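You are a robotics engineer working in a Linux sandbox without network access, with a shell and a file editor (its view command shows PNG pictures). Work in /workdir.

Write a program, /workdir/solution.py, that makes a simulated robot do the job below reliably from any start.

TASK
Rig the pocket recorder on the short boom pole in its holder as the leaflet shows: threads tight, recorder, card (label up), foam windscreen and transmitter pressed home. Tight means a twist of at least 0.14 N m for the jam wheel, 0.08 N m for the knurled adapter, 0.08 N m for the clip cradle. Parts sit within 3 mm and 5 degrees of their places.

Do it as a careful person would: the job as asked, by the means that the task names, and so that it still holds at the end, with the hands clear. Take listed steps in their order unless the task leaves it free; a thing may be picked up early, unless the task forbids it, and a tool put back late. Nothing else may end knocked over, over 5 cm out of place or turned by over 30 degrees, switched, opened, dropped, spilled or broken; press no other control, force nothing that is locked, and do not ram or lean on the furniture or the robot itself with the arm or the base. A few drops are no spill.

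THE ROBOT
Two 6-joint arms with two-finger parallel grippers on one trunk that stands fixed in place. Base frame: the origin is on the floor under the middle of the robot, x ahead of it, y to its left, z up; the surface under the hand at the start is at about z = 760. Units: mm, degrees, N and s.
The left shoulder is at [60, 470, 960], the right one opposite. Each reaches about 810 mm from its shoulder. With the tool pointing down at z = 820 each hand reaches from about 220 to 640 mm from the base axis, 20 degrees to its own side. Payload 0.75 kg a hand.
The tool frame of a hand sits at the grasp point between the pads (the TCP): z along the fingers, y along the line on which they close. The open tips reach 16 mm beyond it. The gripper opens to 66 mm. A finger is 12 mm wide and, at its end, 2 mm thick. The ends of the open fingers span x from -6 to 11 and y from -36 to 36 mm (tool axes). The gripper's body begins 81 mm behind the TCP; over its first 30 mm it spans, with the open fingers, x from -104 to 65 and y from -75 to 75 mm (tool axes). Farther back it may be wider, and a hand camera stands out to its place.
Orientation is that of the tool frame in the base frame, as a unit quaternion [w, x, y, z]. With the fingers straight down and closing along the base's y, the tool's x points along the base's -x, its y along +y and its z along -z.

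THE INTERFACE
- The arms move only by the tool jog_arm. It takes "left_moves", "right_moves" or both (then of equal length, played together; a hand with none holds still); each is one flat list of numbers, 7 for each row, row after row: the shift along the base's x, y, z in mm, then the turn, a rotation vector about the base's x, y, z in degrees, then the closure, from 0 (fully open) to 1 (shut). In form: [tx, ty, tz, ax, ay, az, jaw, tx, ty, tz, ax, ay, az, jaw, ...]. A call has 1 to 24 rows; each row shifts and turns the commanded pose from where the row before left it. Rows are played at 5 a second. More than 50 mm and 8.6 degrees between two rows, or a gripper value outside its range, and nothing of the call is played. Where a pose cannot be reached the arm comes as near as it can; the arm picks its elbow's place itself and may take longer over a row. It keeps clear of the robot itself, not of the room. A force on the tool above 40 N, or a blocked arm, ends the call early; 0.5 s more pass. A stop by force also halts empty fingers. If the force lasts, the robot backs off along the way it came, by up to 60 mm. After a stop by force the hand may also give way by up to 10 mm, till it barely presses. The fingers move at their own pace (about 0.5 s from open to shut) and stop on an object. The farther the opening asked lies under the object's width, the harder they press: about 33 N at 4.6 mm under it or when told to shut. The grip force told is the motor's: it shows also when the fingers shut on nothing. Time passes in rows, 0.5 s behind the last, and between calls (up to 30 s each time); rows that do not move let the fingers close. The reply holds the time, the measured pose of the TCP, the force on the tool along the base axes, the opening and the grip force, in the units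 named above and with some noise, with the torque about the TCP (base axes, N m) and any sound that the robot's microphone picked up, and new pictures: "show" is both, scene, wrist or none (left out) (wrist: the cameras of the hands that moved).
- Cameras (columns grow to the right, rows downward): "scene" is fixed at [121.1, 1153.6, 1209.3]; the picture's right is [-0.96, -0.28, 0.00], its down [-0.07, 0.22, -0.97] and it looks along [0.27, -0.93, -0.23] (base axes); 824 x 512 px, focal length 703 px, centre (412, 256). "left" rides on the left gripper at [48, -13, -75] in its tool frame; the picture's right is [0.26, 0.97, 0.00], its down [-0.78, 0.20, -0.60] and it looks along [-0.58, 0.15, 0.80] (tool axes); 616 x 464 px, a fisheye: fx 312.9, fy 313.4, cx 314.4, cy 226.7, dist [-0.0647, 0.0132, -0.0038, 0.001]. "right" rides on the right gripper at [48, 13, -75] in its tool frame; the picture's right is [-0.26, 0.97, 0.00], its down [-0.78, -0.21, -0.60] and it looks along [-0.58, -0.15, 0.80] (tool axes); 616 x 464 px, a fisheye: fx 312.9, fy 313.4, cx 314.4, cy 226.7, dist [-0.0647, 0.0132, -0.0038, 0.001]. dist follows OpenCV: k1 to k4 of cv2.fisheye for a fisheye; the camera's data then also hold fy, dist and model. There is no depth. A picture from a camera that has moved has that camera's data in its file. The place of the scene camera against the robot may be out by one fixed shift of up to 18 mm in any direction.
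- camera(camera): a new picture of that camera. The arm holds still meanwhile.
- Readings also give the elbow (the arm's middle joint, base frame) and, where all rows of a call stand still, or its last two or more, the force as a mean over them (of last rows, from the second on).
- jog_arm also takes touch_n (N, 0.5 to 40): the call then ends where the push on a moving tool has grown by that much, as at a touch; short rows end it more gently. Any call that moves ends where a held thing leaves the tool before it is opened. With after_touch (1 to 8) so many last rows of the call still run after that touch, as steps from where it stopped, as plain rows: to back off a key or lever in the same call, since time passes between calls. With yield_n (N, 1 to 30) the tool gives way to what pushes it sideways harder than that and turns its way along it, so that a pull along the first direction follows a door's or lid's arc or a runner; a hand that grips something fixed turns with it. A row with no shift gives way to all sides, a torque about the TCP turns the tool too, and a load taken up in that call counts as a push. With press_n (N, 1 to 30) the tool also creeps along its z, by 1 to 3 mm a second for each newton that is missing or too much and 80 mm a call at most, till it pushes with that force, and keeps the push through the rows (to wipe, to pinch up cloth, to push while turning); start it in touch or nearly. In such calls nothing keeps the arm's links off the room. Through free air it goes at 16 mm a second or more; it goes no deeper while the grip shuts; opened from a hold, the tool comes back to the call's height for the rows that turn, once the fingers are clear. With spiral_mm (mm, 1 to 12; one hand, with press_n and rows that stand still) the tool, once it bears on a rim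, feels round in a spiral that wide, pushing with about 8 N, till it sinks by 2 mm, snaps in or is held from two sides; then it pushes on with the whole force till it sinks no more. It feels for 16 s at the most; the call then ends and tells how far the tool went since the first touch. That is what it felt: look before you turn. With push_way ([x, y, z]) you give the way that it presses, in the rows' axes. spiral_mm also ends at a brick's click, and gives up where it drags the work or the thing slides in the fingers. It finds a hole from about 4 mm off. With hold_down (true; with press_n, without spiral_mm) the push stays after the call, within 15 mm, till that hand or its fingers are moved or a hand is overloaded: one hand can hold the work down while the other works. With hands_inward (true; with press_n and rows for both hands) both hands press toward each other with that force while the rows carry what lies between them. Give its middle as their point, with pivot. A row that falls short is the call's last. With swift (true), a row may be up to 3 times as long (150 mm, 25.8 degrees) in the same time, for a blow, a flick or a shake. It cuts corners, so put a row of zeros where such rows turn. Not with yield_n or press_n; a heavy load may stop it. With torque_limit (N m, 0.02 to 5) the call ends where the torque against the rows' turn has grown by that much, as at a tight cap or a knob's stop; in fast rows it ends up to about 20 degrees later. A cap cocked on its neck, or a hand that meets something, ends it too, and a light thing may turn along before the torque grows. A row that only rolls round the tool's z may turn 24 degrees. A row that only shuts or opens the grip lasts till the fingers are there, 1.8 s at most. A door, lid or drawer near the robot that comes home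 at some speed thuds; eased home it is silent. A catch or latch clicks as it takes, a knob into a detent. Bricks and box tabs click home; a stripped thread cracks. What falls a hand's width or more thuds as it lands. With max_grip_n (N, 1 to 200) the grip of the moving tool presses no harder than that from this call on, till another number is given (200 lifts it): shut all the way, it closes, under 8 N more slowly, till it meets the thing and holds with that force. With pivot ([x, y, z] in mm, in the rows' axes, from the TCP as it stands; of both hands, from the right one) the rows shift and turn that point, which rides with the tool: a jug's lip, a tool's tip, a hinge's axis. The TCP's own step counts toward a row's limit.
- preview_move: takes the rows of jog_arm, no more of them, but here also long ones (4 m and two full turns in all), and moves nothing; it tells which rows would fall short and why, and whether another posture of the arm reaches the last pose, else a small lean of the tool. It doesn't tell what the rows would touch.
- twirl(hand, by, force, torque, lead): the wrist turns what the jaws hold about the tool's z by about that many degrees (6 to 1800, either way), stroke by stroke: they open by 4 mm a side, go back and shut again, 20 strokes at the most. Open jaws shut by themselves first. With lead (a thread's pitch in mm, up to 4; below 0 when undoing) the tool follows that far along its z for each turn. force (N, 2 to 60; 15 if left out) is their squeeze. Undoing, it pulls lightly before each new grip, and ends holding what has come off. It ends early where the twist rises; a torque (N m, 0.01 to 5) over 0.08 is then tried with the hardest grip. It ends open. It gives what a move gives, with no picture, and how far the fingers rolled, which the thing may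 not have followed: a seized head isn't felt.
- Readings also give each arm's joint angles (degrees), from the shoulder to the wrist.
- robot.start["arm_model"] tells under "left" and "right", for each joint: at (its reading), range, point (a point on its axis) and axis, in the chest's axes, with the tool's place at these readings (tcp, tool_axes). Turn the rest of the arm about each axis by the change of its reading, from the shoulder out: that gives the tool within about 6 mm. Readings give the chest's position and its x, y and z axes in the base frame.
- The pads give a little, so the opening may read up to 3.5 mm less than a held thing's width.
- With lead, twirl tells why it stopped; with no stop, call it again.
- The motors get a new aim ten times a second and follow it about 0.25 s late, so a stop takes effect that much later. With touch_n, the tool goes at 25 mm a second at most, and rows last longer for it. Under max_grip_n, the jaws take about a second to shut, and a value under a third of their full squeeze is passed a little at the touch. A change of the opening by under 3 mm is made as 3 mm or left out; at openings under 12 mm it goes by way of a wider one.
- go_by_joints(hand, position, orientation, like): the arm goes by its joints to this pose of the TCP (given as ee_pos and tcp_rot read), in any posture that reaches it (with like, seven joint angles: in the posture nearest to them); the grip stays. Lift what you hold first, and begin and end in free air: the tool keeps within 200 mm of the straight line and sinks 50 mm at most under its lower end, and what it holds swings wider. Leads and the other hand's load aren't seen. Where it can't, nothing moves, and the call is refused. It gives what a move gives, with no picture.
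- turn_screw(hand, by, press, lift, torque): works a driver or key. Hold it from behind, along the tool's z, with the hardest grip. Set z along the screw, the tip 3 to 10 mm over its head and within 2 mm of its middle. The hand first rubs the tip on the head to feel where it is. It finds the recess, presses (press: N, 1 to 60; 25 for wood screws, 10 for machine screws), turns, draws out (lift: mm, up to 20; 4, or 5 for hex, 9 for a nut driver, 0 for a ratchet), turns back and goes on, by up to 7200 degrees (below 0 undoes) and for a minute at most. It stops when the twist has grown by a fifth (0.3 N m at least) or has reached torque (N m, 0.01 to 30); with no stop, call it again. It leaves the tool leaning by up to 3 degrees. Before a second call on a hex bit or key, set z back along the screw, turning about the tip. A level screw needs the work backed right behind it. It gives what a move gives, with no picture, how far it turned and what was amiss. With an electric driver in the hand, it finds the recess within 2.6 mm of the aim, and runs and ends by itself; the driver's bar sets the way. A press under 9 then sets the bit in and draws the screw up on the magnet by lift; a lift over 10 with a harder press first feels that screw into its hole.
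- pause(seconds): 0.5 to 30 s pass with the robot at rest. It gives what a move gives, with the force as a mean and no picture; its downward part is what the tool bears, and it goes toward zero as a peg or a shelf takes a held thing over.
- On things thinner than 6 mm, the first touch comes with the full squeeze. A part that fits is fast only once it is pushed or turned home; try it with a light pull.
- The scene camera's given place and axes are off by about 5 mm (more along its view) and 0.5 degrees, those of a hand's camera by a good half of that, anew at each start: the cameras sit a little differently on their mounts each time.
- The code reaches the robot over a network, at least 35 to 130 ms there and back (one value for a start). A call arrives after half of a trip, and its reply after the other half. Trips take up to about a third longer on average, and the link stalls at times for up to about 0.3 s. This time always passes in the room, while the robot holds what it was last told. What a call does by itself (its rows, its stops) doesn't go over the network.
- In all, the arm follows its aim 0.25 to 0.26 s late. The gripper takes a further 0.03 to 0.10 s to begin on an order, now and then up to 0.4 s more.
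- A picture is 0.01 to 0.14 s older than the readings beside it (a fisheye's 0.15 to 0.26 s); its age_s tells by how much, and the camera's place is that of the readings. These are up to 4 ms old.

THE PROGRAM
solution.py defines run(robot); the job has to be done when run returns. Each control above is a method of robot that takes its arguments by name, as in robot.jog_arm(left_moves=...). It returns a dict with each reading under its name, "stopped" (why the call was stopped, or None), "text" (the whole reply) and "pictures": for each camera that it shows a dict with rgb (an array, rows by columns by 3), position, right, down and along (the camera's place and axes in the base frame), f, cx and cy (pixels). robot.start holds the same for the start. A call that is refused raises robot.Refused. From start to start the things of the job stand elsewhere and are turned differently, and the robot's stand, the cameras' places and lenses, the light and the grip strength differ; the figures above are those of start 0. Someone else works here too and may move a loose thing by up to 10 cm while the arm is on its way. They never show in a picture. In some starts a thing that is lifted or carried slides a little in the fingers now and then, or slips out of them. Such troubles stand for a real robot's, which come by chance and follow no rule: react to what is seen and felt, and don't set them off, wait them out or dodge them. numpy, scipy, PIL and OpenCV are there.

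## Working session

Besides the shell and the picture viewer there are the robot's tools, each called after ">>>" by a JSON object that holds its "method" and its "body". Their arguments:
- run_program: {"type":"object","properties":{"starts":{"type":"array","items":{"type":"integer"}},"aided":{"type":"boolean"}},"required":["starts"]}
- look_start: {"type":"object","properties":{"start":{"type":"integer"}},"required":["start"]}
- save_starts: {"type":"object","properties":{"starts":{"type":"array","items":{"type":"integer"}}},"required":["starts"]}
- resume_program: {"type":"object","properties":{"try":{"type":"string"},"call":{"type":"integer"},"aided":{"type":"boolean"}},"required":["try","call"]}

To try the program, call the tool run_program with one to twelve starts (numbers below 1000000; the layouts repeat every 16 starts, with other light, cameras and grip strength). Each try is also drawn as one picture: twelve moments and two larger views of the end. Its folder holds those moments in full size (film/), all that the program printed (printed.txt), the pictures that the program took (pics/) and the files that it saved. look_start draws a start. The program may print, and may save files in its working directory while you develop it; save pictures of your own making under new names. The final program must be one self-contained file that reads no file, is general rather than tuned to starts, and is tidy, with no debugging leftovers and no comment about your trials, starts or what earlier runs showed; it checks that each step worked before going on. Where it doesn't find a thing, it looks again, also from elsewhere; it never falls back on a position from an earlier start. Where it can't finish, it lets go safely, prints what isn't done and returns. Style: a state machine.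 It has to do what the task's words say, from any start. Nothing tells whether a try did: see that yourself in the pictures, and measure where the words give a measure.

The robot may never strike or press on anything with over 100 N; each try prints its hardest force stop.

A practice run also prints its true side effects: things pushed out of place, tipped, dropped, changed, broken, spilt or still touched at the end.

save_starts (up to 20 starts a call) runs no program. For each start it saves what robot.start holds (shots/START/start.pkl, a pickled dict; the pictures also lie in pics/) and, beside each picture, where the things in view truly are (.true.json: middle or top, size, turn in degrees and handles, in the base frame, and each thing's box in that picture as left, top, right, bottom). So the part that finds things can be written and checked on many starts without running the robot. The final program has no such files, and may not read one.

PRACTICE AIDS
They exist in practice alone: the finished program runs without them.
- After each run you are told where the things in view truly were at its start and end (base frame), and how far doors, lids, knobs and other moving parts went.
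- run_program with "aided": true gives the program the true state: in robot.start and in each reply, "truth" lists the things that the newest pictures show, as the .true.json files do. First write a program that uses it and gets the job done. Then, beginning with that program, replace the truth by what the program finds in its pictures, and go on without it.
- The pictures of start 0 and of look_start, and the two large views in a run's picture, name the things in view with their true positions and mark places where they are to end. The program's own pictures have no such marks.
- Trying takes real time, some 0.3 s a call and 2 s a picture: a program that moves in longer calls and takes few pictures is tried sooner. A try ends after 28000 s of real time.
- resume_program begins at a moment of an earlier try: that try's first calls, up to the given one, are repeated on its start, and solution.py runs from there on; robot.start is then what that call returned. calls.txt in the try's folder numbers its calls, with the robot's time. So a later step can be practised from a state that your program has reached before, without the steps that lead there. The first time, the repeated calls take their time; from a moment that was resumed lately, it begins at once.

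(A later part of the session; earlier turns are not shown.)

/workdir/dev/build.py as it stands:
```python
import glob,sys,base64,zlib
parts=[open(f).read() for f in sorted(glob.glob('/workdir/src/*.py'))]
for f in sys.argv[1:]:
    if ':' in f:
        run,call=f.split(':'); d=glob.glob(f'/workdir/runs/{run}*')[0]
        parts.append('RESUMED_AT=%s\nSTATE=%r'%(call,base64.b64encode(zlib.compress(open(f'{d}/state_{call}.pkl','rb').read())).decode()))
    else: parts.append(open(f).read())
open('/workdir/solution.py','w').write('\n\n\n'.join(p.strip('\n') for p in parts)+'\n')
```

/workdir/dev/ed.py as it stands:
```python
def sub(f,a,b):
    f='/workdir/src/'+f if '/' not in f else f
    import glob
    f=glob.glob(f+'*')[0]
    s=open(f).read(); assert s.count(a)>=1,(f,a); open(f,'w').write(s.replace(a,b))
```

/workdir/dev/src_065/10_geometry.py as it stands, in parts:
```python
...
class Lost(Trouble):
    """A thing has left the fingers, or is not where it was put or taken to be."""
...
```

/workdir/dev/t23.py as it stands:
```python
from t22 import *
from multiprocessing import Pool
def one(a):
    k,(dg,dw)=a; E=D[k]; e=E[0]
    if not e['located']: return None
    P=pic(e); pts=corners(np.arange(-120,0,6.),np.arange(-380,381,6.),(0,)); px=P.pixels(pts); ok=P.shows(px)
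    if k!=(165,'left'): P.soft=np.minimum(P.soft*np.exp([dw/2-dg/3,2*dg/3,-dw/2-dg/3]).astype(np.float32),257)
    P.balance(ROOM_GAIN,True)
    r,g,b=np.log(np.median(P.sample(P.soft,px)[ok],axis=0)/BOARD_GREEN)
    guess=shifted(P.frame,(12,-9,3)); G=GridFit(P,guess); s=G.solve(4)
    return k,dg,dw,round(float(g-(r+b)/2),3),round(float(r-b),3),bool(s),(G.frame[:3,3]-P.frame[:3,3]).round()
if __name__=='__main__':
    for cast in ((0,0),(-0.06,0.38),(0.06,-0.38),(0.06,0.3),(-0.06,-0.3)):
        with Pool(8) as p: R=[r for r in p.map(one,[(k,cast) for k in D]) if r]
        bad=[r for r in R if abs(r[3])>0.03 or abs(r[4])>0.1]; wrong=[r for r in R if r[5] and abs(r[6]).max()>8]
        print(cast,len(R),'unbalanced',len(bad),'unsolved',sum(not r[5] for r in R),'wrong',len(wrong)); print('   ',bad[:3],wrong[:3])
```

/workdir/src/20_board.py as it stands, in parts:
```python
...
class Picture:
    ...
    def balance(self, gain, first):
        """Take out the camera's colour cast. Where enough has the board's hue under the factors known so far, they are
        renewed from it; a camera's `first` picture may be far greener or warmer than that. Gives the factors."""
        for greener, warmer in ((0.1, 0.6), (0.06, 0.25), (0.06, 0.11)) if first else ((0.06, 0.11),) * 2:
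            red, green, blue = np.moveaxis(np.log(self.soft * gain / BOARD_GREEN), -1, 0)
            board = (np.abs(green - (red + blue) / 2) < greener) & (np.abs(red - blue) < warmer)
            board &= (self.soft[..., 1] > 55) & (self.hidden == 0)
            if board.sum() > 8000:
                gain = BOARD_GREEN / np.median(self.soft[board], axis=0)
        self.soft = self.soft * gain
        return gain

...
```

```bash
cd /workdir; cat src/90_machine*; cat src/30_cal*; cat src/55_hand*
```

```text
# ----------------------------------------------------------------------------------------------------------------------
# The state machine
# ----------------------------------------------------------------------------------------------------------------------
# State: (action, its arguments, the next state, the state to go back to if a thing is not where it should be).
STATES = {
    "find the board": (Rigger.place_board, (), "find the parts", None),
    "find the parts": (Rigger.take_stock, (), "start the wheel", "find the board"),
    "start the wheel": (Rigger.start_thread, ("wheel",), "tighten the wheel", None),
    "tighten the wheel": (Rigger.run_down, ("wheel",), "start the adapter", "start the wheel"),
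    "start the adapter": (Rigger.start_thread, ("adapter",), "tighten the adapter", None),
    "tighten the adapter": (Rigger.run_down, ("adapter",), "start the cradle", "start the adapter"),
    "start the cradle": (Rigger.start_thread, ("cradle",), "tighten the cradle", None),
    "tighten the cradle": (Rigger.tighten_cradle, (), "check the cradle's line", "start the cradle"),
    "check the cradle's line": (Rigger.check_line, (), "set in the recorder", "take off the cradle"),
    "take off the cradle": (Rigger.take_off_cradle, (), "tighten the adapter", "tighten the cradle"),
    "set in the recorder": (Rigger.insert, ("recorder",), "press the recorder home", None),
    "press the recorder home": (Rigger.press_home, ("recorder",), "set in the card", "set in the recorder"),
    "set in the card": (Rigger.insert, ("card",), "press the card home", "set in the recorder"),
    "press the card home": (Rigger.press_home, ("card",), "set on the foam", "set in the card"),
    "set on the foam": (Rigger.insert, ("foam",), "press the foam home", "set in the recorder"),
    "press the foam home": (Rigger.press_home, ("foam",), "set in the transmitter", "set on the foam"),
    "set in the transmitter": (Rigger.insert, ("transmitter",), "press the transmitter home", "set in the recorder"),
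    "press the transmitter home": (Rigger.press_home, ("transmitter",), "leave the rig tight", "set in the transmitter"),
    "leave the rig tight": (Rigger.keep_tight, (True,), None, "set in the recorder"),
}
TRIES = 10


def work(rigger, state):
    """Go through the states; a state that fails is tried again. Gives the state that could not be done, if any."""
    failures = dict.fromkeys(STATES, 0)
    while state:
        action, arguments, following, earlier = STATES[state]
        enter_state(rigger, state)
        try:
            action(rigger, *arguments)
            state = following
        except (Trouble, ArithmeticError, LookupError, ValueError, cv2.error) as trouble:
            print("%s: %s" % (state, trouble))
            note('TROUBLE', CALLS[0], state, trouble, '' if isinstance(trouble, Trouble) else 'Error ' + traceback.format_exc())
            failures[state] += 1
            rigger.upset.update(arguments)
            rigger.let_go(keep=failures[state] % 2 == 1 and failures[state] < TRIES and not isinstance(trouble, Slid))
            if failures[state] == TRIES:
                return state
            if isinstance(trouble, Lost) and earlier:
                state = earlier
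    return None


def states_from(state):
    return [state] + states_from(STATES[state][2]) if state else []


def run(robot):
    rigger = Rigger(robot)
    stuck = work(rigger, "find the board")
    rigger.clear_hands()
    undone = states_from(stuck) + ["bring the cradle in line with the pole"] * rigger.askew
    print("Not done: " + ", ".join(undone) if undone else "The recorder is rigged.")
# ----------------------------------------------------------------------------------------------------------------------
# Calibration: from joint readings to the true places of tool and camera
# ----------------------------------------------------------------------------------------------------------------------
def nominal_mount(side):
    mirror = 1.0 if side == "right" else -1.0
    along = unit([-0.58, -0.153 * mirror, 0.80])
    right = unit([-0.255 * mirror, 0.967, 0.0])
    right = unit(right - along * (right @ along))
    return pose((48.4, 12.7 * mirror, -75.0), np.column_stack([right, np.cross(along, right), along]))


def small_steps(first, second):
    """Shift and small turn from one frame to another in the outer axes, for arrays of frames."""
    change = second[..., :3, :3] @ np.swapaxes(first[..., :3, :3], -1, -2)
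    skew = np.stack([change[..., 2, 1] - change[..., 1, 2], change[..., 0, 2] - change[..., 2, 0],
                     change[..., 1, 0] - change[..., 0, 1]], axis=-1)
    return np.concatenate([second[..., :3, 3] - first[..., :3, 3], np.degrees(skew / 2)], axis=-1)


def gravity_levers(q):
    """How far upper arm, forearm and hand reach out level, as shares of their lengths."""
    upper, fore, roll, pitch = np.radians([q[..., 1] + 11.0, q[..., 1] + q[..., 2], q[..., 3], q[..., 4]])
    hand = np.sin(fore) * np.cos(roll) * np.cos(pitch) + np.cos(fore) * np.sin(pitch)
    return np.sin(upper), np.sin(fore), hand


class Calibration:
    """Terms: place of the board (3), joint offsets (6), sag under gravity (3), seat of the camera on the tool (6)."""
    SPREAD = np.array([30.0, 30.0, 10.0] + [2.0] * 6 + [0.3] * 3 + [4.0] * 3 + [0.5] * 3)
    SCATTER = np.array([0.4] * 3 + [0.08] * 3)

    def __init__(self, kinematics, side, board):
        self.kinematics, self.nominal = kinematics, nominal_mount(side)
        self.expected = np.r_[board, np.zeros(15)]
        self.terms = self.expected.copy()
        self.sightings, self.seats = [], []
        self.mount = self.nominal
        self.latest = None

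    def bend(self, q, terms):
        upper, fore, hand = gravity_levers(q)
        none = np.zeros_like(upper)
        return terms[3:9] + np.stack([none, terms[9] * (upper + 0.6 * fore), terms[10] * fore, none,
                                      terms[11] * hand, none], axis=-1)

    def modelled(self, q, terms):
        return pose(-terms[:3]) @ self.kinematics.forward(q + self.bend(q, terms))

    def remainder(self, q):
        """What the model missed in the latest picture, fading with the change of posture."""
        if self.latest is None:
            return np.eye(4)
        then, place, step = self.latest
        step = step * math.exp(-(norm(q - then) / 25.0) ** 2)
        return pose(place + step[:3], turn(step[3:])) @ pose(-place)

    def tool(self, q):
        return self.remainder(q) @ self.modelled(q, self.terms)

    def joints(self, frames):
        """The readings at which the tool truly has these frames (without the remainder)."""
        q = self.kinematics.backward(shifted(frames, self.terms[:3]))
        return q - self.bend(q, self.terms)

    def add_sighting(self, q, camera, information):
        spread = np.linalg.inv(information + 1e-3 * np.eye(6))
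        self.sightings.append((q, camera, np.linalg.cholesky(np.linalg.inv(spread + np.diag(self.SCATTER ** 2))).T))
        self.refit()
        modelled = self.modelled(q, self.terms) @ self.mount
        missed = small_steps(modelled, camera)
        share = np.diag(self.SCATTER ** 2) @ np.linalg.inv(spread + np.diag(self.SCATTER ** 2))
        self.latest = q, modelled[:3, 3], share @ missed

    def add_seat(self, mount, information):
        spread = np.linalg.inv(information + 1e-3 * np.eye(6)) + np.diag((self.SCATTER * [1, 1, 1, 3, 3, 3]) ** 2)
        self.seats.append((mount, np.linalg.cholesky(np.linalg.inv(spread)).T))
        self.refit()

    def seated(self, terms):
        return pose(self.nominal[:3, 3] + terms[12:15], turn(terms[15:]) @ self.nominal[:3, :3])

    def misfits(self, terms):
        mount = self.seated(terms)
        rows = [white @ small_steps(seen, mount) for seen, white in self.seats]
        if self.sightings:
            q, seen, white = (np.array(column) for column in zip(*self.sightings))
            rows += list((white @ small_steps(seen, self.modelled(q, terms) @ mount)[..., None])[..., 0])
        return np.array(rows)

    def refit(self):
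        for _ in range(3):
            error, slope = jacobian(self.misfits, self.terms)
            weight = 1.0 / (1.0 + (norm(error) / 6.0) ** 2) if len(self.sightings) > 3 else np.ones(len(error))
            weighted = (slope * weight[:, None, None]).reshape(-1, len(self.terms))
            prior = 1.0 / self.SPREAD ** 2
            self.terms = self.terms - np.linalg.solve(
                weighted.T @ slope.reshape(weighted.shape) + np.diag(prior),
                weighted.T @ error.ravel() + prior * (self.terms - self.expected))
        self.mount = self.seated(self.terms)
# ----------------------------------------------------------------------------------------------------------------------
# One arm with its gripper and camera
# ----------------------------------------------------------------------------------------------------------------------
OPEN = 66.0


def sag(q):
    """How far the command must lie from a posture to hold it against gravity."""
    upper, fore, _ = gravity_levers(q)
    none = np.zeros_like(upper)
    return np.stack([none, -0.95 * upper - 0.58 * fore, -0.55 * fore, none, none, none], axis=-1)


def row_between(first, second):
    return np.r_[second[:3, 3] - first[:3, 3], turn_of(second[:3, :3] @ first[:3, :3].T)]


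def tolerances(way, across, along, angle):
    """The matrix that scales an error (shift and turn) by what may be missed across a way, along it and in angle."""
    metric = np.eye(6) / angle
    metric[:3, :3] = np.outer(way, way) / along + (np.eye(3) - np.outer(way, way)) / across
    return metric


class Hand:
    """Friction gives each joint a dead band round its command; every move takes that band up ahead of the joint."""
    PLAY = np.array([0.25, 0.65, 0.52, 0.23, 0.12, 0.28])
    STIFFNESS = np.array([1.2, 3.0, 4.5, 1.8, 1.6, 1.0])
    JUMPINESS, MOST_STRAIN = 0.2, 6.6

    def __init__(self, robot, side):
        self.robot, self.side = robot, side
        self.kinematics = Kinematics(robot.start["arm_model"][side], robot.start["chest position"])
        self.calibration = Calibration(self.kinematics, side, np.zeros(3))
        self.sounds = ""
        self.read(robot.start)
        self.aim = self.q + sag(self.q)
        self.jaw = OPEN
        self.squeeze = self.told_squeeze = 200.0
        self.gain = ROOM_GAIN
        self.load, self.width = None, 0.0
        self.seat = self.meant_seat = self.taken_from = np.eye(4)

    def read(self, reply):
        self.angles, self.q = reply[self.side + "_joint angles"], self.kinematics.read(reply, self.side)
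        self.gap = reply[self.side + "_finger_gap"]
        self.pinch = reply[self.side + "_finger_force"]
        self.force = np.array(reply[self.side + "_ft_force"])
        self.moment = np.array(reply[self.side + "_moment"])
        self.stopped, self.text = reply.get("stopped"), reply.get("text", "")
        self.sounds += self.text.partition("heard:")[2].partition("\n")[0]

    @property
    def tool(self):
        return self.calibration.tool(self.q)

    @property
    def part(self):
        return self.tool @ self.seat

    @property
    def twist(self):
        """The torque against a clockwise turn about the vertical, with the friction of the last joint."""
        return (self.moment @ self.tool[:3, 2]) / self.tool[2, 2]

    def joints(self, frames):
        """Readings for tool frames near the present posture, with what the latest picture showed."""
        return self.calibration.joints(inverse(self.calibration.remainder(self.q)) @ frames)

    def send(self, aims, jaw):
        """Play commanded postures, one to a row (more where a row would be too long). True if all were played."""
        steps, last = [], self.aim
        for aim in aims:
            row = row_between(*self.kinematics.forward(np.array([last, aim])))
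            count = int(max(norm(row[:3]) / 44.0, norm(row[3:]) / 8.0, np.abs(aim - last).max() / 14.0)) + 1
            steps += [last + (aim - last) * (k + 1) / count for k in range(count)]
            last = aim
        for first in range(0, len(steps), 24):
            part = steps[first:first + 24]
            frames = self.kinematics.forward(np.array([self.aim] + part))
            rows = [np.r_[row_between(a, b), np.clip(1.0 - jaw / OPEN, 0.0, 1.0)] for a, b in zip(frames, frames[1:])]
            order = {self.side + "_moves": np.ravel(rows).tolist()}
            if self.squeeze != self.told_squeeze:
                order["max_grip_n"] = self.squeeze
            try:
                self.read(self.robot.jog_arm(**order))
            except self.robot.Refused as refusal:
                raise Trouble("a move was refused: %s" % refusal)
            self.aim, self.jaw, self.told_squeeze = part[-1], jaw, self.squeeze
            cut_short = self.stopped or "as far as the arm can" in self.text
            if cut_short:
                self.hold_here()
            if self.load and not self.holds(self.load, self.width):
                raise Lost("the %s slipped out of the fingers" % self.load)
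            if cut_short:
                return False
        return True

    def hold_here(self):
        """A call that was cut short leaves the command unknown: set it so that the arm stays where it is."""
        self.aim = self.q + sag(self.q)
        frame = self.kinematics.forward(self.aim)
        x, y, z, w = Rotation.from_matrix(frame[:3, :3]).as_quat().tolist()
        try:
            self.robot.go_by_joints(hand=self.side, position=frame[:3, 3].tolist(), orientation=[w, x, y, z],
                                    like=self.angles)
        except self.robot.Refused:
            self.aim = self.q + 0.5 * sag(self.q)

    def holds(self, name, width):
        """Whether the opening of the shut fingers is that for a part of this width."""
        return (0.38 * width if name == "foam" else max(0.4, width - 6.0)) < self.gap < width + 3.5

    def strain(self, point, forces):
        """How far the command must run ahead of the joints for a point of the tool to push with these forces."""
        slope = jacobian(lambda q: apply(self.calibration.tool(q), point), self.q)[1]
        return np.degrees(np.asarray(forces, float) @ slope / 1000.0) / self.STIFFNESS

    def strongest(self, point, way):
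        """The hardest push along a way at which the arm does not yet count as blocked."""
        return self.MOST_STRAIN / np.abs(self.strain(point, way)).max()

    def follow(self, path, jaw=None, free=True, rest=0, strain=0.0):
        """Pass through postures, one to a row. In `free` air the outcome corrects what is known of the command."""
        jaw = self.jaw if jaw is None else jaw
        path = np.vstack([self.q, path])
        strain = np.broadcast_to(strain, path[1:].shape)
        ways, anchor, way = [], self.q, np.zeros(6)
        for q in path[1:]:
            moving = np.abs(q - anchor) > 0.1
            way, anchor = np.where(moving, np.sign(q - anchor), way), np.where(moving, q, anchor)
            ways.append(way)
        aims = list(path[1:] + sag(path[1:]) + np.array(ways) * self.PLAY + strain)
        aims = [self.q + sag(self.q) + 0.7 * ways[0] * self.PLAY + strain[0]] + aims + aims[-1:] * rest
        done = self.send(aims, jaw)
        if done and free:
            offset = self.aim - self.q - sag(self.q)
            went = way * (self.q - path[0]) > 0.15
            lash = np.where(went | (np.ptp(path, axis=0) > 2.0), way * self.PLAY, np.clip(offset, -self.PLAY, self.PLAY))
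            self.aim = self.aim + 0.7 * (lash - offset)
        return done

    def line(self, goal, step=10.0, angle=4.0):
        """Postures along the straight way of the tool to a frame."""
        start = self.tool
        change = step_to(start, goal)
        count = int(max(norm(change[:3]) / step, norm(change[3:]) / angle)) + 1
        return self.joints(np.array([nudged(start, change * (k + 1) / count) for k in range(count)]))

    def slide(self, goal, step=10.0, **options):
        path = self.line(goal, step)
        if self.kinematics.slack(path).min() < -8.0:
            raise Trouble("out of reach")
        return self.follow(path, **options)

    def miss(self, goal, point):
        return small_steps(self.tool @ pose(point), goal @ pose(point))

    def steering(self, point, metric, errors):
        """Joint steps that undo errors of a point of the tool. The large joints jerk, so few of them are used."""
        here = self.tool @ pose(point)
        slope = metric @ jacobian(lambda q: small_steps(here, self.calibration.tool(q) @ pose(point)), self.q)[1]
        errors, choices = np.atleast_2d(errors) @ metric, []
        for used in corners((0, 1), (0, 1), (0, 1)):
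            part = slope * np.r_[used, 1, 1, 1]
            steps = errors @ part @ np.linalg.inv(part.T @ part + 0.05 * np.eye(6))
            jerks = (norm(part.T[:3]) ** 2).sum() * self.JUMPINESS ** 2 / 2
            choices.append((np.mean(norm(errors - steps @ part.T) ** 2) + jerks, steps))
        return min(choices, key=lambda choice: choice[0])[1]

    def settle(self, goal, point=np.zeros(3), way=EZ, across=0.8, along=1.5, angle=1.5, tries=6):
        """Bring a point of the tool to its place within the tolerances across and along a way."""
        metric = tolerances(way, across, along, angle)
        for _ in range(tries):
            error = self.miss(goal, point)
            if norm(metric @ error) < 1.2:
                return True
            if not self.follow(self.q + self.steering(point, metric, error), rest=1):
                return False
        return norm(metric @ self.miss(goal, point)) < 2.0

    def plunge(self, goal, point, way, circles=(), force=0.0):
        """Press a point of the tool along a way toward its place, then rub round it in circles of these radii."""
        error = self.miss(goal, point)
        side = unit(np.cross(way, EX if abs(way[0]) < 0.8 else EY))
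        rubs = [np.r_[radius * turn(way * angle) @ side, 0, 0, 0] for radius in circles for angle in range(0, 360, 45)]
        errors = np.array([0.5 * error, error] + [error + rub for rub in rubs] + [error] * bool(rubs))
        return self.follow(self.q + self.steering(point, tolerances(way, 0.4, 1.5, 2.0), errors), free=False, rest=1,
                           strain=self.strain(point, force * way))

    def push(self, goal, point, way, force, lead=1.5):
        """Push a point of the tool along the line that leads to its place, with about that force."""
        ahead = self.miss(goal, point)[:3] @ way
        target = self.joints(shifted(goal, (lead - ahead) * way))
        self.follow([target], free=False, rest=2, strain=self.strain(point, force * way))
        return self.miss(goal, point)[:3] @ way

    def relax(self):
        """Stop pushing on whatever the tool touches."""
        self.follow([self.q], free=False)

    def wait(self, rows=1):
        return self.send([self.aim] * rows, self.jaw)

    def grip(self, jaw, squeeze=200.0):
        """Work the fingers and wait until they stand."""
        self.jaw = jaw
        if jaw < self.gap:
            self.squeeze = squeeze
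        for _ in range(4):
            before = self.gap
            self.wait(2)
            pressing = jaw < self.gap and self.pinch > 0.7 * min(squeeze, 22.0)
            if pressing or abs(self.gap - jaw) < 1.5 or abs(self.gap - before) < 0.4:
                break
        self.squeeze = squeeze

    def look(self, cells=0):
        """A picture with the camera's true pose: from the grid where it shows, else from the joints."""
        self.wait(2)
        picture = Picture(self.robot.camera(camera=self.side)["pictures"][self.side])
        picture.frame = self.tool @ self.calibration.mount
        picture.fingers = picture.hidden = paint(picture, finger_pieces(self.gap), self.tool, 14 if cells else 3)
        if self.load:
            picture.hidden = picture.hidden | paint(picture, SHAPES[self.load], self.tool @ self.seat, 8)
        self.gain = picture.balance(self.gain, cells > 0)
        grid = GridFit(picture, picture.frame)
        if grid.solve(cells):
            doubt = 1.0 + 2.0 * (len(self.calibration.sightings) < 6)
            away = small_steps(picture.frame, grid.frame)
            if cells or (norm(away[:3]) < 5.0 * doubt and norm(away[3:]) < 1.5 * doubt):
                self.calibration.add_sighting(self.q, grid.frame, grid.information)
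                picture.frame, picture.located = self.tool @ self.calibration.mount, True
                if grid.support > 400:
                    picture.frame = grid.frame
        picture.hidden = picture.fingers
        picture.tool = picture.frame @ inverse(self.calibration.mount)
        return picture

    def find_fingers(self, picture):
        """Learn from the edges of the open fingers how the camera sits on the tool."""
        masked, picture.hidden = picture.hidden, np.zeros_like(picture.hidden)
        camera = inverse(self.calibration.mount)
        fingers = [Piece(apply(camera, piece.points), "dark") for piece in finger_pieces(self.gap)[:2]]
        fit = Fit([picture], fingers, picture.frame, loose(4.0, 0.5), (24, 16, 10, 6, 4, 3, 2, 2))
        picture.hidden = masked
        if fit.quality > 0.3:
            mount = inverse(fit.frame @ camera) @ picture.frame
            axes = np.kron(np.eye(2), mount[:3, :3])
            self.calibration.add_seat(mount, axes @ np.linalg.inv(fit.spread) @ axes.T)
        return fit
```

```bash
cd /workdir; cat src/80_rig*
```

```text
# ----------------------------------------------------------------------------------------------------------------------
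# The threads
# ----------------------------------------------------------------------------------------------------------------------
class Thread:
    """Heights of a part's lower face: on the screw's end, where the thread begins, and when it is tight."""

    def __init__(self, rim, home, turns, pitch):
        self.rim, self.home, self.pitch = rim, home, pitch
        self.entry, self.degrees = home + turns * pitch, 360.0 * turns


ADAPTER_HOME = STUD_SHOULDER + WHEEL_HEIGHT
THREADS = {"wheel": Thread(STUD_TOP, STUD_SHOULDER, 4, 1.59),
           "adapter": Thread(STUD_TOP, ADAPTER_HOME, 3, 1.59),
           "cradle": Thread(ADAPTER_HOME + ADAPTER_HEIGHT + 0.3, ADAPTER_HOME + ADAPTER_BODY, 4, 1.27)}
TWISTS = {"wheel": 0.25, "adapter": 0.12}
CRADLE_YAW, TRIAL_TURN, FIRST_TURN, STROKE_STEP = 180.0, 4.0, 60.0, 7.5
CRANK_SPOT, CRANK_BITE, CRANK_FORCE = np.array([35.0, -37.0, CRADLE_FLOOR + 15.0]), 7.0, 9.5


class Screwer(Handler):
    def __init__(self, robot):
        super().__init__(robot)
        self.to_turn, self.stop_yaw, self.restarts = {}, CRADLE_YAW, 0

    @property
    def askew(self):
        return bool(abs(wrap(self.stop_yaw - CRADLE_YAW)) > 4.0)

    def on_stud(self, height, yaw=0.0, offset=(0.0, 0.0)):
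        return flat(*(self.parts["stud"][:2, 3] + offset), height, yaw)

    def fit_near(self, pictures, pieces, frame, spread, covers=()):
        """A fit from the expected place; if that is poor, the best of fits from other places and turns."""
        fit = Fit(pictures, pieces, frame, spread, (14, 10, 7, 5, 3, 2, 2), covers)
        if fit.quality < 0.45:
            guesses = [shifted(frame, shift) for shift in corners(np.arange(-24, 25, 8), np.arange(-24, 25, 8), (0,))]
            guesses += [swung(frame, self.parts["stud"][:3, 3], yaw * EZ) for yaw in range(10, 360, 10)]
            other = max((Fit(pictures, pieces, guess, spread, (14, 10, 7, 5, 3, 2, 2), covers) for guess in guesses),
                        key=lambda other: other.quality)
            if other.quality > fit.quality + 0.1:
                return other
        return fit

    def move_stud(self, place):
        shift = np.r_[place[:2], 0.0] - self.on_stud(0.0)[:3, 3]
        for name in ("holder", "stud", *self.to_turn):
            self.parts[name] = shifted(self.parts[name], shift)

    def fit_stack(self, pictures, below, covers=()):
        """A fit of the stud with the parts that are tight on it."""
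        pieces = SHAPES["stud"][1::2] if "adapter" in below else SHAPES["stud"]
        for name in below:
            pieces = pieces + moved(SHAPES[name], pose(THREADS[name].home * EZ))
        return self.fit_near(pictures, pieces, self.on_stud(0.0), loose((3.0, 3.0, 0.5), (0.1, 0.1, 0.5)), covers)

    def measure_stud(self, below):
        """Find the stud's axis from close by. False if the stud is not seen."""
        pictures = []
        for _ in range(3):
            pictures = self.views(self.on_stud(98.0)[:3, 3], 140.0, 2, pictures, elevation=35.0, without=("stud", *below))
            fit = self.fit_stack(pictures, below)
            note('stud', fit.frame[:3, 3], round(fit.quality, 2))
            if fit.quality > 0.3:
                self.move_stud(fit.frame[:3, 3])
                return True
        return False

    def stands_pull(self, hand, highest):
        """Pull the load upward, harder if that decides nothing. True if it stays down, but for what the arm gives."""
        low = hand.part[2, 3]
        for pull in (7.0, 11.0):
            hand.plunge(shifted(hand.tool, pull * EZ), hand.seat[:3, 3], EZ)
            height = hand.part[2, 3]
            self.inspect(hand)
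            height = min(height, hand.part[2, 3])
            sh(hand, 'pulled')
            if hand.force[2] < -6.5 or height > low + 2.5:
                break
        return height < min(low + np.clip(-0.3 * hand.force[2], 0.0, 2.0) + 1.0, highest)

    def start_thread(self, name):
        """Set a part on the screw's end and turn it till a light pull shows that it has caught. A part comes tight
        at the yaw where it caught, so the cradle has to catch at once if it is to end along the pole."""
        thread = THREADS[name]
        self.to_turn.pop(name, None)
        self.stop_yaw = CRADLE_YAW
        below = list(THREADS)[:list(THREADS).index(name)]
        if not self.measure_stud(below) and name not in self.upset:
            raise Trouble("the stud was not seen")
        steps = ((thread.rim + 25.0, 0.0), (thread.rim, 0.0), (thread.entry, FIRST_TURN / 2), (thread.entry, FIRST_TURN))
        yaws = [CRADLE_YAW] if name == "cradle" else np.arange(0.0, 360.0, 15.0)
        hand, way = self.fetch(name, np.array([[self.on_stud(z, yaw - turned) for z, turned in steps] for yaw in yaws]))

        def at(height, turned=0.0, offset=(0.0, 0.0)):
            return self.on_stud(height, yaw_of(way[0]) - turned, offset) @ inverse(hand.seat)

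        def wind(start, end, offset):
            low = max(thread.entry, hand.part[2, 3] - 2.0) - 1.5
            turning = [at(low, turned, offset) for turned in np.r_[start, np.linspace(start, end, 12)]]
            hand.follow(hand.joints(np.array(turning)), free=False, strain=hand.strain(hand.seat[:3, 3], -3.5 * EZ))

        def find_screw(offset):
            for circles in ((), (2.4,), (2.4, 3.6)):
                hand.plunge(at(first - 1.5, 0.0, offset), hand.seat[:3, 3], -EZ, circles)
                self.inspect(hand)
                sh(hand, 'plunged')
                if hand.part[2, 3] < (first + 1.0 if circles else thread.rim - 2.5):
                    break
            return hand.part[:2, 3] - self.parts["stud"][:2, 3]

        def sink(offset):
            for _ in range(4 * (first > thread.entry)):
                hand.push(at(thread.entry, 0.0, offset), hand.seat[:3, 3], -EZ, 1.0, lead=3.0)
                sh(hand, 'sunk')
                if hand.part[2, 3] < thread.entry + 1.0:
                    break
            for _ in range(2):
                hand.push(at(thread.entry, 0.0, offset), hand.seat[:3, 3], -EZ, 4.0)
                sh(hand, 'seated')

        first, misses = max(thread.entry, thread.rim - 2.5), 0
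        self.travel(hand, hand.calibration.joints(at(thread.rim + 18.0)))
        for attempt in range(9):
            offset = self.random.normal(0.0, min(0.3 * attempt, 1.2), 2)
            self.inspect(hand, carried=True)
            hand.slide(at(thread.rim + 6.0), 4.0)
            hand.settle(at(thread.rim + 3.5, 0.0, offset), hand.seat[:3, 3], across=0.5, along=1.5)
            sh(hand, 'over')
            offset = find_screw(offset)
            on_screw = hand.part[2, 3] < thread.rim + min(0.3 + 0.6 * attempt, 2.0) and norm(offset) < 4.0
            misses = 0 if on_screw else misses + 1
            if on_screw:
                sink(offset)
                trial = TRIAL_TURN if name == "cradle" and attempt < 7 else FIRST_TURN
                wind(0.0, trial, offset)
                sh(hand, 'turned')
                if self.stands_pull(hand, thread.entry + 3.5):
                    hand.push(at(thread.entry, trial, offset), hand.seat[:3, 3], -EZ, 4.0)
                    wind(trial, FIRST_TURN, offset)
                    self.move_stud(self.on_stud(0.0, 0.0, 0.5 * offset)[:3, 3])
                    self.to_turn[name] = thread.degrees - FIRST_TURN
                    self.release(hand)
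                    self.parts[name] = self.on_stud(thread.entry, yaw_of(self.parts[name]))
                    return
            hand.slide(shifted(hand.tool, (thread.rim + 10.0 - hand.part[2, 3]) * EZ), 4.0)
            hand.slide(at(thread.rim + 12.0))
            if misses == 4:
                raise Slid("the %s does not find the screw" % name)
        raise Trouble("the %s did not catch its thread" % name)

    def measure_height(self, name):
        """Look at a part on the stud from the side, and tell how far it stands over its seat."""
        frame, pictures = self.parts[name], []
        for _ in range(2):
            pictures = self.views(apply(frame, middle_of(name)), 150.0, 2, pictures, elevation=35.0,
                                  without=("stud", *THREADS))
            fit = self.fit_near(pictures, SHAPES[name], frame, loose(3.0, (0.3, 0.3, 8.0)))
            note('height', name, fit.frame[:3, 3], round(yaw_of(fit.frame), 1), round(fit.quality, 2))
            if fit.quality > 0.3 and fit.frame[2, 3] > STUD_SHOULDER - 10.0:
                self.move_stud(fit.frame[:3, 3])
                self.parts[name] = flat(*fit.frame[:3, 3], yaw_of(fit.frame))
                return fit.frame[2, 3] - THREADS[name].home
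        raise Lost("the %s was not seen on the stud" % name)

    def sweep(self, name):
        """The hand and the tool frames of the best clockwise stroke round a part that is down on the stud."""
        azimuths = -STROKE_STEP * np.arange(48 + 20)
        boxes, best = self.boxes(name, "stud"), (-np.inf, None, None)
        centre = self.on_stud(THREADS[name].home)
        for hand in self.hands.values():
            for lean, spin, _ in corners(np.arange(0, 56, 5), (0, 180), (0,)):
                turns = tool_turns(azimuths, lean, spin)
                tools = centre @ (pinches(4.6 * EZ, turns, 6.5) if name == "wheel" else ring_grips(turns, 1.5, ADAPTER_BODY))
                ease = self.ease(hand, np.stack([tools[:-1], tools[1:]], axis=1), WIDTHS[name] + 13.0, boxes)
                q = hand.calibration.joints(tools)
                ease[np.abs(np.diff(q, axis=0)).max(axis=1) > 20.0] = -np.inf
                for count in (20, 16, 12, 8, 6):
                    worst = np.lib.stride_tricks.sliding_window_view(ease, count).min(axis=1)
                    for first in np.argsort(-worst)[:6]:
                        score = worst[first] + 0.1 * count - lean / 30.0
                        entry = np.array([tools[first] @ pose((0.0, 0.0, -40.0)), tools[first]])
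                        if score > best[0] and np.isfinite(self.ease(hand, entry[None], OPEN, boxes)[0]):
                            best = (score, hand, tools[first:first + count + 1])
        if best[1] is None:
            raise Trouble("no hand can turn the " + name)
        return best[1:]

    def stroke(self, hand, name, tools, friction):
        """Turn the gripped part along a stroke, in short steps where its seat may be near. True once it is tight."""
        index = firm = 0
        while index < len(tools) - 1:
            part = tools[index + 1:index + (7 if self.to_turn[name] > 150.0 and not firm else 2)]
            if not hand.follow(hand.joints(part), free=False) or not hand.holds(name, WIDTHS[name]):
                raise Trouble("the fingers lost the " + name)
            index, self.to_turn[name] = index + len(part), self.to_turn[name] - STROKE_STEP * len(part)
            if hand.twist - friction > TWISTS[name]:
                hand.wait(3)
            firm = firm + 1 if hand.twist - friction > TWISTS[name] else 0
            TW.append(hand.twist - friction)
            if firm == (1 if name == "wheel" else 3):
                return True
        return False

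    def run_down(self, name):
        """Turn wheel or adapter stroke by stroke, till it stands a twist well over the one asked."""
        thread, pad, wide = THREADS[name], np.array([PAD, 0.0, 10.0]), WIDTHS[name] + 13.0
        self.measure_height(name)
        hand, stroke = self.sweep(name)

        def tools():
            rise = thread.pitch * max(0.0, self.to_turn[name]) / 360.0
            return shifted(stroke, rise * (1.0 if name == "wheel" else 0.5) * EZ)

        note('sweep', name, hand.side, len(stroke) - 1, 'lean', round(180 - tilt_of(stroke[0])))
        self.travel(hand, hand.calibration.joints(tools()[0] @ pose((0.0, 0.0, -40.0))), wide)
        hand.look()
        hand.slide(tools()[0], 6.0)
        friction = []
        for part in np.array_split(tools()[1:], 6):
            hand.follow(hand.joints(part))
            friction.append(hand.twist)
        note('friction', np.array2string(np.array(friction), precision=2))
        tight = False
        while not tight:
            if self.to_turn[name] < -720.0:
                self.to_turn[name] = 0.0
                raise Trouble("the %s did not come tight" % name)
            hand.follow(hand.joints(tools()[-2::-1]))
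            hand.settle(tools()[0], pad, across=1.0, along=1.2)
            hand.grip(0.0, 13.0 if name == "wheel" else 200.0)
            tight = self.stroke(hand, name, tools(), np.median(friction))
            note('stroke', CALLS[0], round(self.to_turn[name]), (100 * np.array(TW)).round().astype(int), hand.gap, TW.clear())
            hand.relax()
            hand.grip(wide)
        self.parts[name] = self.on_stud(thread.home)
        self.withdraw(hand)
        if self.measure_height(name) > 1.3:
            raise Trouble("the %s is not down on its seat" % name)

    def crank_grip(self, riders):
        """The hand and its orientation with which the shut finger tips best go round the stud."""
        azimuth, lean, spin = corners(np.arange(-90, 91, 15), np.arange(0, 51, 5), (0, 180)).T
        turns = tool_turns(azimuth, lean, spin)
        spots = [apply(self.on_stud(THREADS["cradle"].entry, yaw), CRANK_SPOT) for yaw in range(0, 360, 30)]
        tools = pinches(np.array(spots + [spots[-1] + 30.0 * EZ]), turns[:, None], CRANK_BITE)
        boxes = self.boxes("stud", *THREADS, *riders)
        scores = {side: self.ease(hand, tools, 0.0, boxes) - lean / 20.0 - spin / 900.0 for side, hand in self.hands.items()}
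        side = max(scores, key=lambda side: scores[side].max())
        if not np.isfinite(scores[side].max()):
            raise Trouble("no hand can turn the cradle")
        return self.hands[side], turns[scores[side].argmax()]

    def cradle_to_turn(self):
        """The count of what the cradle has still to turn, corrected by how it was last seen."""
        self.to_turn["cradle"] += wrap(yaw_of(self.parts["cradle"]) - self.stop_yaw - self.to_turn["cradle"])
        return self.to_turn["cradle"]

    def crank(self, sense=1.0, until=np.inf):
        """Drive the cradle round with the shut finger tips against the outside of a wing, till it stands a firm push.
        With a negative sense it is undone, `until` it is so many degrees from its stop."""
        def place(left):
            return self.on_stud(thread.home + thread.pitch * max(0.0, left) / 360.0, self.stop_yaw + left)

        def at(left, shift=np.zeros(3)):
            return pinches(apply(place(left), wing + shift), rotation, CRANK_BITE)

        thread, wing, tip = THREADS["cradle"], CRANK_SPOT * (sense, 1, 1), np.array([PAD, 0.0, TIP - CRANK_BITE])
        self.free_hands()
        riders = [name for name, frame in self.parts.items() if name not in TWISTS and frame[2, 3] > STUD_SHOULDER]
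        hand, rotation = self.crank_grip(riders)
        left, outward = self.cradle_to_turn() + 40.0 * sense, unit(wing * (1, 1, 0))
        note('crank', hand.side, 'lean', round(180 - tilt_of(pose(rotation=rotation))), 'left', left)
        self.travel(hand, hand.calibration.joints(at(left, 30.0 * EZ)), 0.0)
        hand.look()
        hand.settle(at(left, 18.0 * EZ), tip, across=1.5)
        hand.slide(at(left), 5.0)
        force, crept, trim = 2.0, 0.0, np.zeros(3)
        while force <= CRANK_FORCE and left < until:
            if left < -500.0:
                raise Lost("the cradle did not come tight")
            ahead = left - sense * np.array([0.5, 1.0]) * (2.0 if force > 2.0 else 12.0 if left > 20.0 else 7.0)
            push = -sense * force * about(2, self.stop_yaw + ahead + 15.0 * sense)[:, :, 0]
            hand.follow(hand.joints(np.array([at(angle, trim) for angle in ahead])), free=False, rest=int(force > 2.0),
                        strain=hand.strain(tip, push))
            spot = apply(inverse(place(left)) @ hand.tool, tip)
            gone = sense * math.degrees(np.angle(complex(*wing[:2]) / complex(*spot[:2])))
            missed = (norm(wing[:2]) - norm(spot[:2])) * outward + (wing[2] - spot[2]) * EZ
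            trim = np.clip(0.8 * trim + 0.4 * missed, -3.0, 3.0)
            if force > 2.0 or gone < 3.0 or norm(missed) > 3.5: note('crank', CALLS[0], round(left), round(gone, 1), force, round(missed @ outward, 1), round(missed[2], 1), hand.force)
            left, crept = left - sense * gone, crept + gone
            self.to_turn["cradle"] = (min if sense > 0 else max)(left, self.to_turn["cradle"])
            if gone > (3.0 if force == 2.0 else 6.0) or crept > 15.0:
                force, crept = 2.0, 0.0
            elif force == 2.0 or gone < 1.5:
                force += 2.5
        hand.relax()
        hand.slide(at(left + 20.0 * sense), 4.0)
        hand.slide(shifted(hand.tool, 30.0 * EZ))
        change = place(self.to_turn["cradle"]) @ inverse(self.parts["cradle"])
        for name in riders:
            self.parts[name] = change @ self.parts[name]

    def tighten_cradle(self):
        """The cradle is tight when it stands the push after all its turns, down on the adapter."""
        self.measure_height("cradle")
        self.crank()
        height, left = self.measure_height("cradle"), self.cradle_to_turn()
        if height > 3.0 or (left > 20.0 and (height > 0.8 or abs(wrap(left)) > 20.0)):
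            raise Trouble("the cradle is not at its stop")
        self.stop_yaw, self.to_turn["cradle"] = yaw_of(self.parts["cradle"]), 0.0
        self.parts["cradle"][2, 3] = THREADS["cradle"].home

    def check_line(self):
        """A cradle that has come tight out of line with the pole has to catch its thread anew, twice at the most."""
        if self.askew and self.restarts < 2:
            self.restarts += 1
            raise Lost("the cradle came tight out of line with the pole")

    def take_off_cradle(self):
        """Crank the cradle back, undo the last of its thread with a grip on its wings, and lay it on the board."""
        thread, (hand, grip) = THREADS["cradle"], self.holds["cradle"]
        self.free_hands()
        self.measure_height("cradle")
        self.crank(-1.0, thread.degrees - 55.0)
        self.measure_height("cradle")
        engaged = thread.degrees - self.cradle_to_turn()
        if engaged > 90.0:
            raise Lost("the cradle did not come loose")
        self.take(hand, "cradle", grip, WIDTHS["cradle"])
        turning = np.array([self.on_stud(thread.entry, self.stop_yaw + angle) for angle in np.linspace(-engaged, 12.0, 16)])
        hand.follow(hand.joints(turning @ inverse(hand.seat)), free=False, rest=1)
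        sh(hand, 'undone')
        self.to_turn["cradle"] = thread.degrees
        if self.stands_pull(hand, thread.entry + 3.5):
            self.release(hand)
            raise Lost("the cradle did not come off")
        hand.slide(self.on_stud(thread.rim + 15.0, CRADLE_YAW) @ inverse(hand.seat), 4.0)
        self.put_away(hand)
```

```bash
cd /workdir/dev; cat > e.py <<'EOF'
from ed import sub
sub('60','''        self.board = np.mean([hand.calibration.terms[:3] for hand in self.hands.values()], axis=0)
''','''        places = np.array([hand.calibration.terms[:3] for hand in self.hands.values()])
        if np.ptp(places, axis=0).max() > 24.0:
            raise Lost("the two hands disagree on the board's place")
        self.board = places.mean(axis=0)
''')
EOF
python e.py; python build.py rec.py x.py; head -20 t22.py; time python t23.py; sed -i 's/for greener, warmer in ((0.1, 0.6), (0.06, 0.25)/for greener, warmer in ((0.08, 0.6), (0.06, 0.25)/' ../src/20_board.py;  python build.py rec.py x.py; time python t23.py
```

```text
from lib import *
D=pickle.load(open('first_views.pkl','rb'))
def pic(e):
    P=Picture(dict(rgb=cv2.imdecode(np.frombuffer(e['rgb'],np.uint8),1),**e['lens'])); P.frame,P.tool=e['frame'],e['tool']
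    P.fingers=P.hidden=paint(P,finger_pieces(e['gap']),P.tool,14); return P
if __name__=='__main__':
    rows=[]
    for k,E in D.items():
        P=pic(E[0]); pts=corners(np.arange(-120,0,6.),np.arange(-380,381,6.),(0,)); px=P.pixels(pts); ok=P.shows(px)
        if ok.sum()<50 or not E[0]['located']: print('skip',k); continue
        c=np.median(P.sample(P.soft,px)[ok],axis=0); r,g,b=np.log(c*ROOM_GAIN/BOARD_GREEN)
        rows.append((k[0],g-(r+b)/2,r-b,g,np.abs(np.log(E[0]['gain']*c/BOARD_GREEN)).max()))
    R=np.array(rows); np.set_printoptions(precision=3)
    print('mean',R.mean(0)[1:],'sd',R.std(0)[1:]); print(np.percentile(R[:,1:],[0,1,5,50,95,99,100],axis=0))
    print(R[np.argsort(-R[:,4])[:5]])
(0, 0) 224 unbalanced 2 unsolved 1 wrong 2
    [((128, 'left'), 0, 0, -0.032, 0.028, True, array([-0.,  0., -0.])), ((164, 'left'), 0, 0, -0.038, 0.058, True, array([0., 0., 0.]))] [((106, 'left'), 0, 0, 0.005, 0.012, True, array([ 9., -1., -0.])), ((165, 'left'), 0, 0, -0.022, 0.032, True, array([-60.,  -0.,  -0.]))]
(-0.06, 0.38) 224 unbalanced 2 unsolved 2 wrong 2
    [((128, 'left'), -0.06, 0.38, -0.031, 0.029, True, array([ 0.,  0., -0.])), ((164, 'left'), -0.06, 0.38, -0.037, 0.057, True, array([0., 0., 0.]))] [((106, 'left'), -0.06, 0.38, 0.005, 0.013, True, array([ 9., -1., -0.])), ((165, 'left'), -0.06, 0.38, -0.022, 0.032, True, array([-60.,  -0.,  -0.]))]
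(0.06, -0.38) 224 unbalanced 22 unsolved 17 wrong 2
    [((61, 'right'), 0.06, -0.38, 0.166, -0.312, False, array([32., 66.,  4.])), ((69, 'left'), 0.06, -0.38, 0.163, -0.415, False, array([ 22., -88., -22.])), ((87, 'left'), 0.06, -0.38, 0.083, -0.137, True, array([ 1., -0.,  0.]))] [((106, 'left'), 0.06, -0.38, 0.005, 0.012, True, array([ 9., -1., -0.])), ((165, 'left'), 0.06, -0.38, -0.022, 0.032, True, array([-60.,  -0.,  -0.]))]
(0.06, 0.3) 224 unbalanced 8 unsolved 6 wrong 2
    [((71, 'left'), 0.06, 0.3, 0.142, -0.04, True, array([-0., -0.,  0.])), ((87, 'left'), 0.06, 0.3, 0.17, -0.106, False, array([  0., -29.,   0.])), ((102, 'right'), 0.06, 0.3, 0.172, -0.452, False, array([44., 80., 21.]))] [((106, 'left'), 0.06, 0.3, 0.005, 0.012, True, array([ 9., -1., -0.])), ((165, 'left'), 0.06, 0.3, -0.022, 0.032, True, array([-60.,  -0.,  -0.]))]
(-0.06, -0.3) 224 unbalanced 2 unsolved 1 wrong 2
    [((128, 'left'), -0.06, -0.3, -0.032, 0.028, True, array([-0.,  0., -0.])), ((164, 'left'), -0.06, -0.3, -0.038, 0.058, True, array([0., 0., 0.]))] [((106, 'left'), -0.06, -0.3, 0.005, 0.013, True, array([ 9., -1., -0.])), ((165, 'left'), -0.06, -0.3, -0.022, 0.032, True, array([-60.,  -0.,  -0.]))]
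(0, 0) 224 unbalanced 2 unsolved 1 wrong 2
    [((128, 'left'), 0, 0, -0.032, 0.028, True, array([-0.,  0., -0.])), ((164, 'left'), 0, 0, -0.038, 0.058, True, array([0., 0., 0.]))] [((106, 'left'), 0, 0, 0.005, 0.012, True, array([ 9., -1., -0.])), ((165, 'left'), 0, 0, -0.022, 0.032, True, array([-60.,  -0.,  -0.]))]
(-0.06, 0.38) 224 unbalanced 3 unsolved 3 wrong 2
    [((128, 'left'), -0.06, 0.38, -0.031, 0.029, True, array([ 0.,  0., -0.])), ((207, 'left'), -0.06, 0.38, -0.098, 0.473, False, array([12., -9.,  3.])), ((164, 'left'), -0.06, 0.38, -0.037, 0.058, True, array([0., 0., 0.]))] [((106, 'left'), -0.06, 0.38, 0.005, 0.013, True, array([ 9., -1., -0.])), ((165, 'left'), -0.06, 0.38, -0.022, 0.032, True, array([-60.,  -0.,  -0.]))]
(0.06, -0.38) 224 unbalanced 34 unsolved 28 wrong 3
    [((50, 'left'), 0.06, -0.38, 0.095, -0.243, False, array([-0., -0., -1.])), ((61, 'right'), 0.06, -0.38, 0.182, -0.434, False, array([38., 68., 27.])), ((63, 'left'), 0.06, -0.38, 0.167, -0.144, False, array([  4., -84.,  -0.]))] [((106, 'left'), 0.06, -0.38, 0.005, 0.012, True, array([ 9., -1., -0.])), ((147, 'left'), 0.06, -0.38, 0.095, -0.186, True, array([ 9., -1., -1.])), ((165, 'left'), 0.06, -0.38, -0.022, 0.032, True, array([-60.,  -0.,  -0.]))]
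(0.06, 0.3) 224 unbalanced 38 unsolved 23 wrong 2
    [((50, 'left'), 0.06, 0.3, 0.178, -0.142, False, array([  1., -24.,   0.])), ((52, 'left'), 0.06, 0.3, 0.167, -0.139, False, array([ 40., -18.,  -2.])), ((61, 'left'), 0.06, 0.3, 0.14, -0.04, True, array([ 0., -0.,  0.]))] [((106, 'left'), 0.06, 0.3, 0.005, 0.012, True, array([ 9., -1., -0.])), ((165, 'left'), 0.06, 0.3, -0.022, 0.032, True, array([-60.,  -0.,  -0.]))]
(-0.06, -0.3) 224 unbalanced 3 unsolved 2 wrong 2
    [((128, 'left'), -0.06, -0.3, -0.032, 0.028, True, array([-0.,  0., -0.])), ((207, 'left'), -0.06, -0.3, -0.098, -0.207, False, array([12., -9.,  3.])), ((164, 'left'), -0.06, -0.3, -0.038, 0.058, True, array([0., 0., 0.]))] [((106, 'left'), -0.06, -0.3, 0.005, 0.013, True, array([ 9., -1., -0.])), ((165, 'left'), -0.06, -0.3, -0.022, 0.032, True, array([-60.,  -0.,  -0.]))]
real	1m0.980s
user	1m46.200s
sys	0m9.463s

real	0m59.380s
user	1m44.514s
sys	0m8.936s
```

```bash
cd /workdir/dev; sed -i 's/for greener, warmer in ((0.08, 0.6), (0.06, 0.25)/for greener, warmer in ((0.12, 0.6), (0.06, 0.25)/' ../src/20_board.py;  python build.py rec.py x.py; time python t23.py | cut -c1-420
```

```text
(0, 0) 224 unbalanced 2 unsolved 1 wrong 2
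    [((128, 'left'), 0, 0, -0.032, 0.028, True, array([-0.,  0., -0.])), ((164, 'left'), 0, 0, -0.038, 0.058, True, array([0., 0., 0.]))] [((106, 'left'), 0, 0, 0.005, 0.012, True, array([ 9., -1., -0.])), ((165, 'left'), 0, 0, -0.022, 0.032, True, array([-60.,  -0.,  -0.]))]
(-0.06, 0.38) 224 unbalanced 2 unsolved 2 wrong 2
    [((128, 'left'), -0.06, 0.38, -0.031, 0.029, True, array([ 0.,  0., -0.])), ((164, 'left'), -0.06, 0.38, -0.037, 0.057, True, array([0., 0., 0.]))] [((106, 'left'), -0.06, 0.38, 0.005, 0.013, True, array([ 9., -1., -0.])), ((165, 'left'), -0.06, 0.38, -0.022, 0.032, True, array([-60.,  -0.,  -0.]))]
(0.06, -0.38) 224 unbalanced 21 unsolved 15 wrong 2
    [((86, 'left'), 0.06, -0.38, 0.198, -0.105, False, array([  3., -27.,  20.])), ((93, 'left'), 0.06, -0.38, 0.162, -0.223, False, array([101., -96.,   6.])), ((102, 'right'), 0.06, -0.38, 0.173, -0.462, False, array([47., 77., 26.]))] [((106, 'left'), 0.06, -0.38, 0.005, 0.012, True, array([ 9., -1., -0.])), ((165, 'left'), 0.06, -0.38, -0.022, 0.032, True, array([-60.,  -0.,  -0.]))]
(0.06, 0.3) 224 unbalanced 3 unsolved 1 wrong 2
    [((102, 'right'), 0.06, 0.3, 0.089, -0.089, True, array([-0., -0., -0.])), ((128, 'left'), 0.06, 0.3, -0.032, 0.028, True, array([-0.,  0., -0.])), ((164, 'left'), 0.06, 0.3, -0.037, 0.058, True, array([0., 0., 0.]))] [((106, 'left'), 0.06, 0.3, 0.005, 0.012, True, array([ 9., -1., -0.])), ((165, 'left'), 0.06, 0.3, -0.022, 0.032, True, array([-60.,  -0.,  -0.]))]
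(-0.06, -0.3) 224 unbalanced 2 unsolved 1 wrong 2
    [((128, 'left'), -0.06, -0.3, -0.032, 0.028, True, array([-0.,  0., -0.])), ((164, 'left'), -0.06, -0.3, -0.037, 0.058, True, array([0., 0., 0.]))] [((106, 'left'), -0.06, -0.3, 0.005, 0.013, True, array([ 9., -1., -0.])), ((165, 'left'), -0.06, -0.3, -0.022, 0.032, True, array([-60.,  -0.,  -0.]))]
real	0m57.542s
user	1m43.084s
sys	0m9.069s
```

```bash
cd /workdir/dev; python build.py rec.py x.py; cat rec.py | head -80; cat x.py | head
```

```text
import pickle, time, traceback
LOG = []
_out = open('notes.txt', 'w')
np.set_printoptions(linewidth=200, suppress=True, precision=1)


def tilt_of(frame):
    return math.degrees(math.acos(np.clip(frame[2, 2], -1.0, 1.0)))


def note(*a):
    print(*a, file=_out, flush=True)


_look = Hand.look


def _logged_look(self, cells=0):
    guess = self.tool @ self.calibration.mount
    p = _look(self, cells)
    LOG.append(dict(side=self.side, rgb=p.rgb, lens=dict(f=p.focal[0], fy=p.focal[1], cx=p.centre[0], cy=p.centre[1], dist=p.dist),
                    frame=p.frame, tool=p.tool, located=p.located, gap=self.gap, gain=self.gain, q=self.q, load=self.load, seat=self.seat,
                    call=CALLS[0], time=self.robot.last.get('time', 0), truth=self.robot.last.get('truth')))
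    note('look', len(LOG) - 1, 'call', CALLS[0], self.side, p.located, small_steps(guess, p.frame))
    return p


Hand.look = _logged_look
CALLS = [0]


class Counted:
    def __init__(self, robot):
        self.robot, self.start, self.Refused, self.last = robot, robot.start, robot.Refused, robot.start

    def __getattr__(self, name):
        def call(**k):
            CALLS[0] += 1
            r = getattr(self.robot, name)(**k)
            self.__dict__['last'] = r
            t = [l for l in r['text'].split('\n') if not (l.startswith(('time', 'left_', 'right_', 'chest', 'stops so')) or 'joints allow' in l)]
            if name != 'camera' and (t or r.get('stopped')):
                note('   call', CALLS[0], name, r.get('stopped'), t)
            return r
        return call


def off_truth(B, name, frame):
    """fitted middle minus true centre, fitted and true tilt"""
    for t in LOG[-1].get('truth') or []:
        if t['name'] == NAMES[name]:
            pts = apply(frame, solid_points(name))
            return 'TRUTH %s tilt %d/%d' % (apply(frame, middle_of(name)) + TRUE_BOARD(ROBOT[0]) - t['centre'], tilt_of(frame), t['tilt'])
    return ''


def dump():
    for e in LOG:
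        if not isinstance(e['rgb'], bytes):
            e['rgb'] = cv2.imencode('.png', e['rgb'])[1].tobytes()
    pickle.dump(LOG, open('log.pkl', 'wb'))
    pickle.dump(READS, open('reads.pkl', 'wb'))


_run = run


def experiment(robot):
    ROBOT.append(robot)
    if 'STATE' in globals():
        B = restore(robot, STATE)
        B.__class__ = Rigger
        print('stuck', work(B, B.extra['state']))
        for side in list(B.out): B.park(B.hands[side])
    else:
        _run(robot)


ROBOT, TW = [], []

def tr(robot, name, cam='right'):
    r = robot.camera(camera=cam)
    for t in r['truth']:
        if t['name'] in [NAMES.get(n, n) for n in name.split()]:
            note('   TRUE', t['name'], t['centre'], t['yaw'], t['tilt'])


NAMES = {'wheel': 'jam wheel', 'adapter': 'knurled adapter', 'cradle': 'clip cradle', 'recorder': 'pocket recorder', 'card': 'recorder card',
         'foam': 'foam windscreen', 'transmitter': 'plug-in transmitter', 'pole': 'short boom pole'}
```

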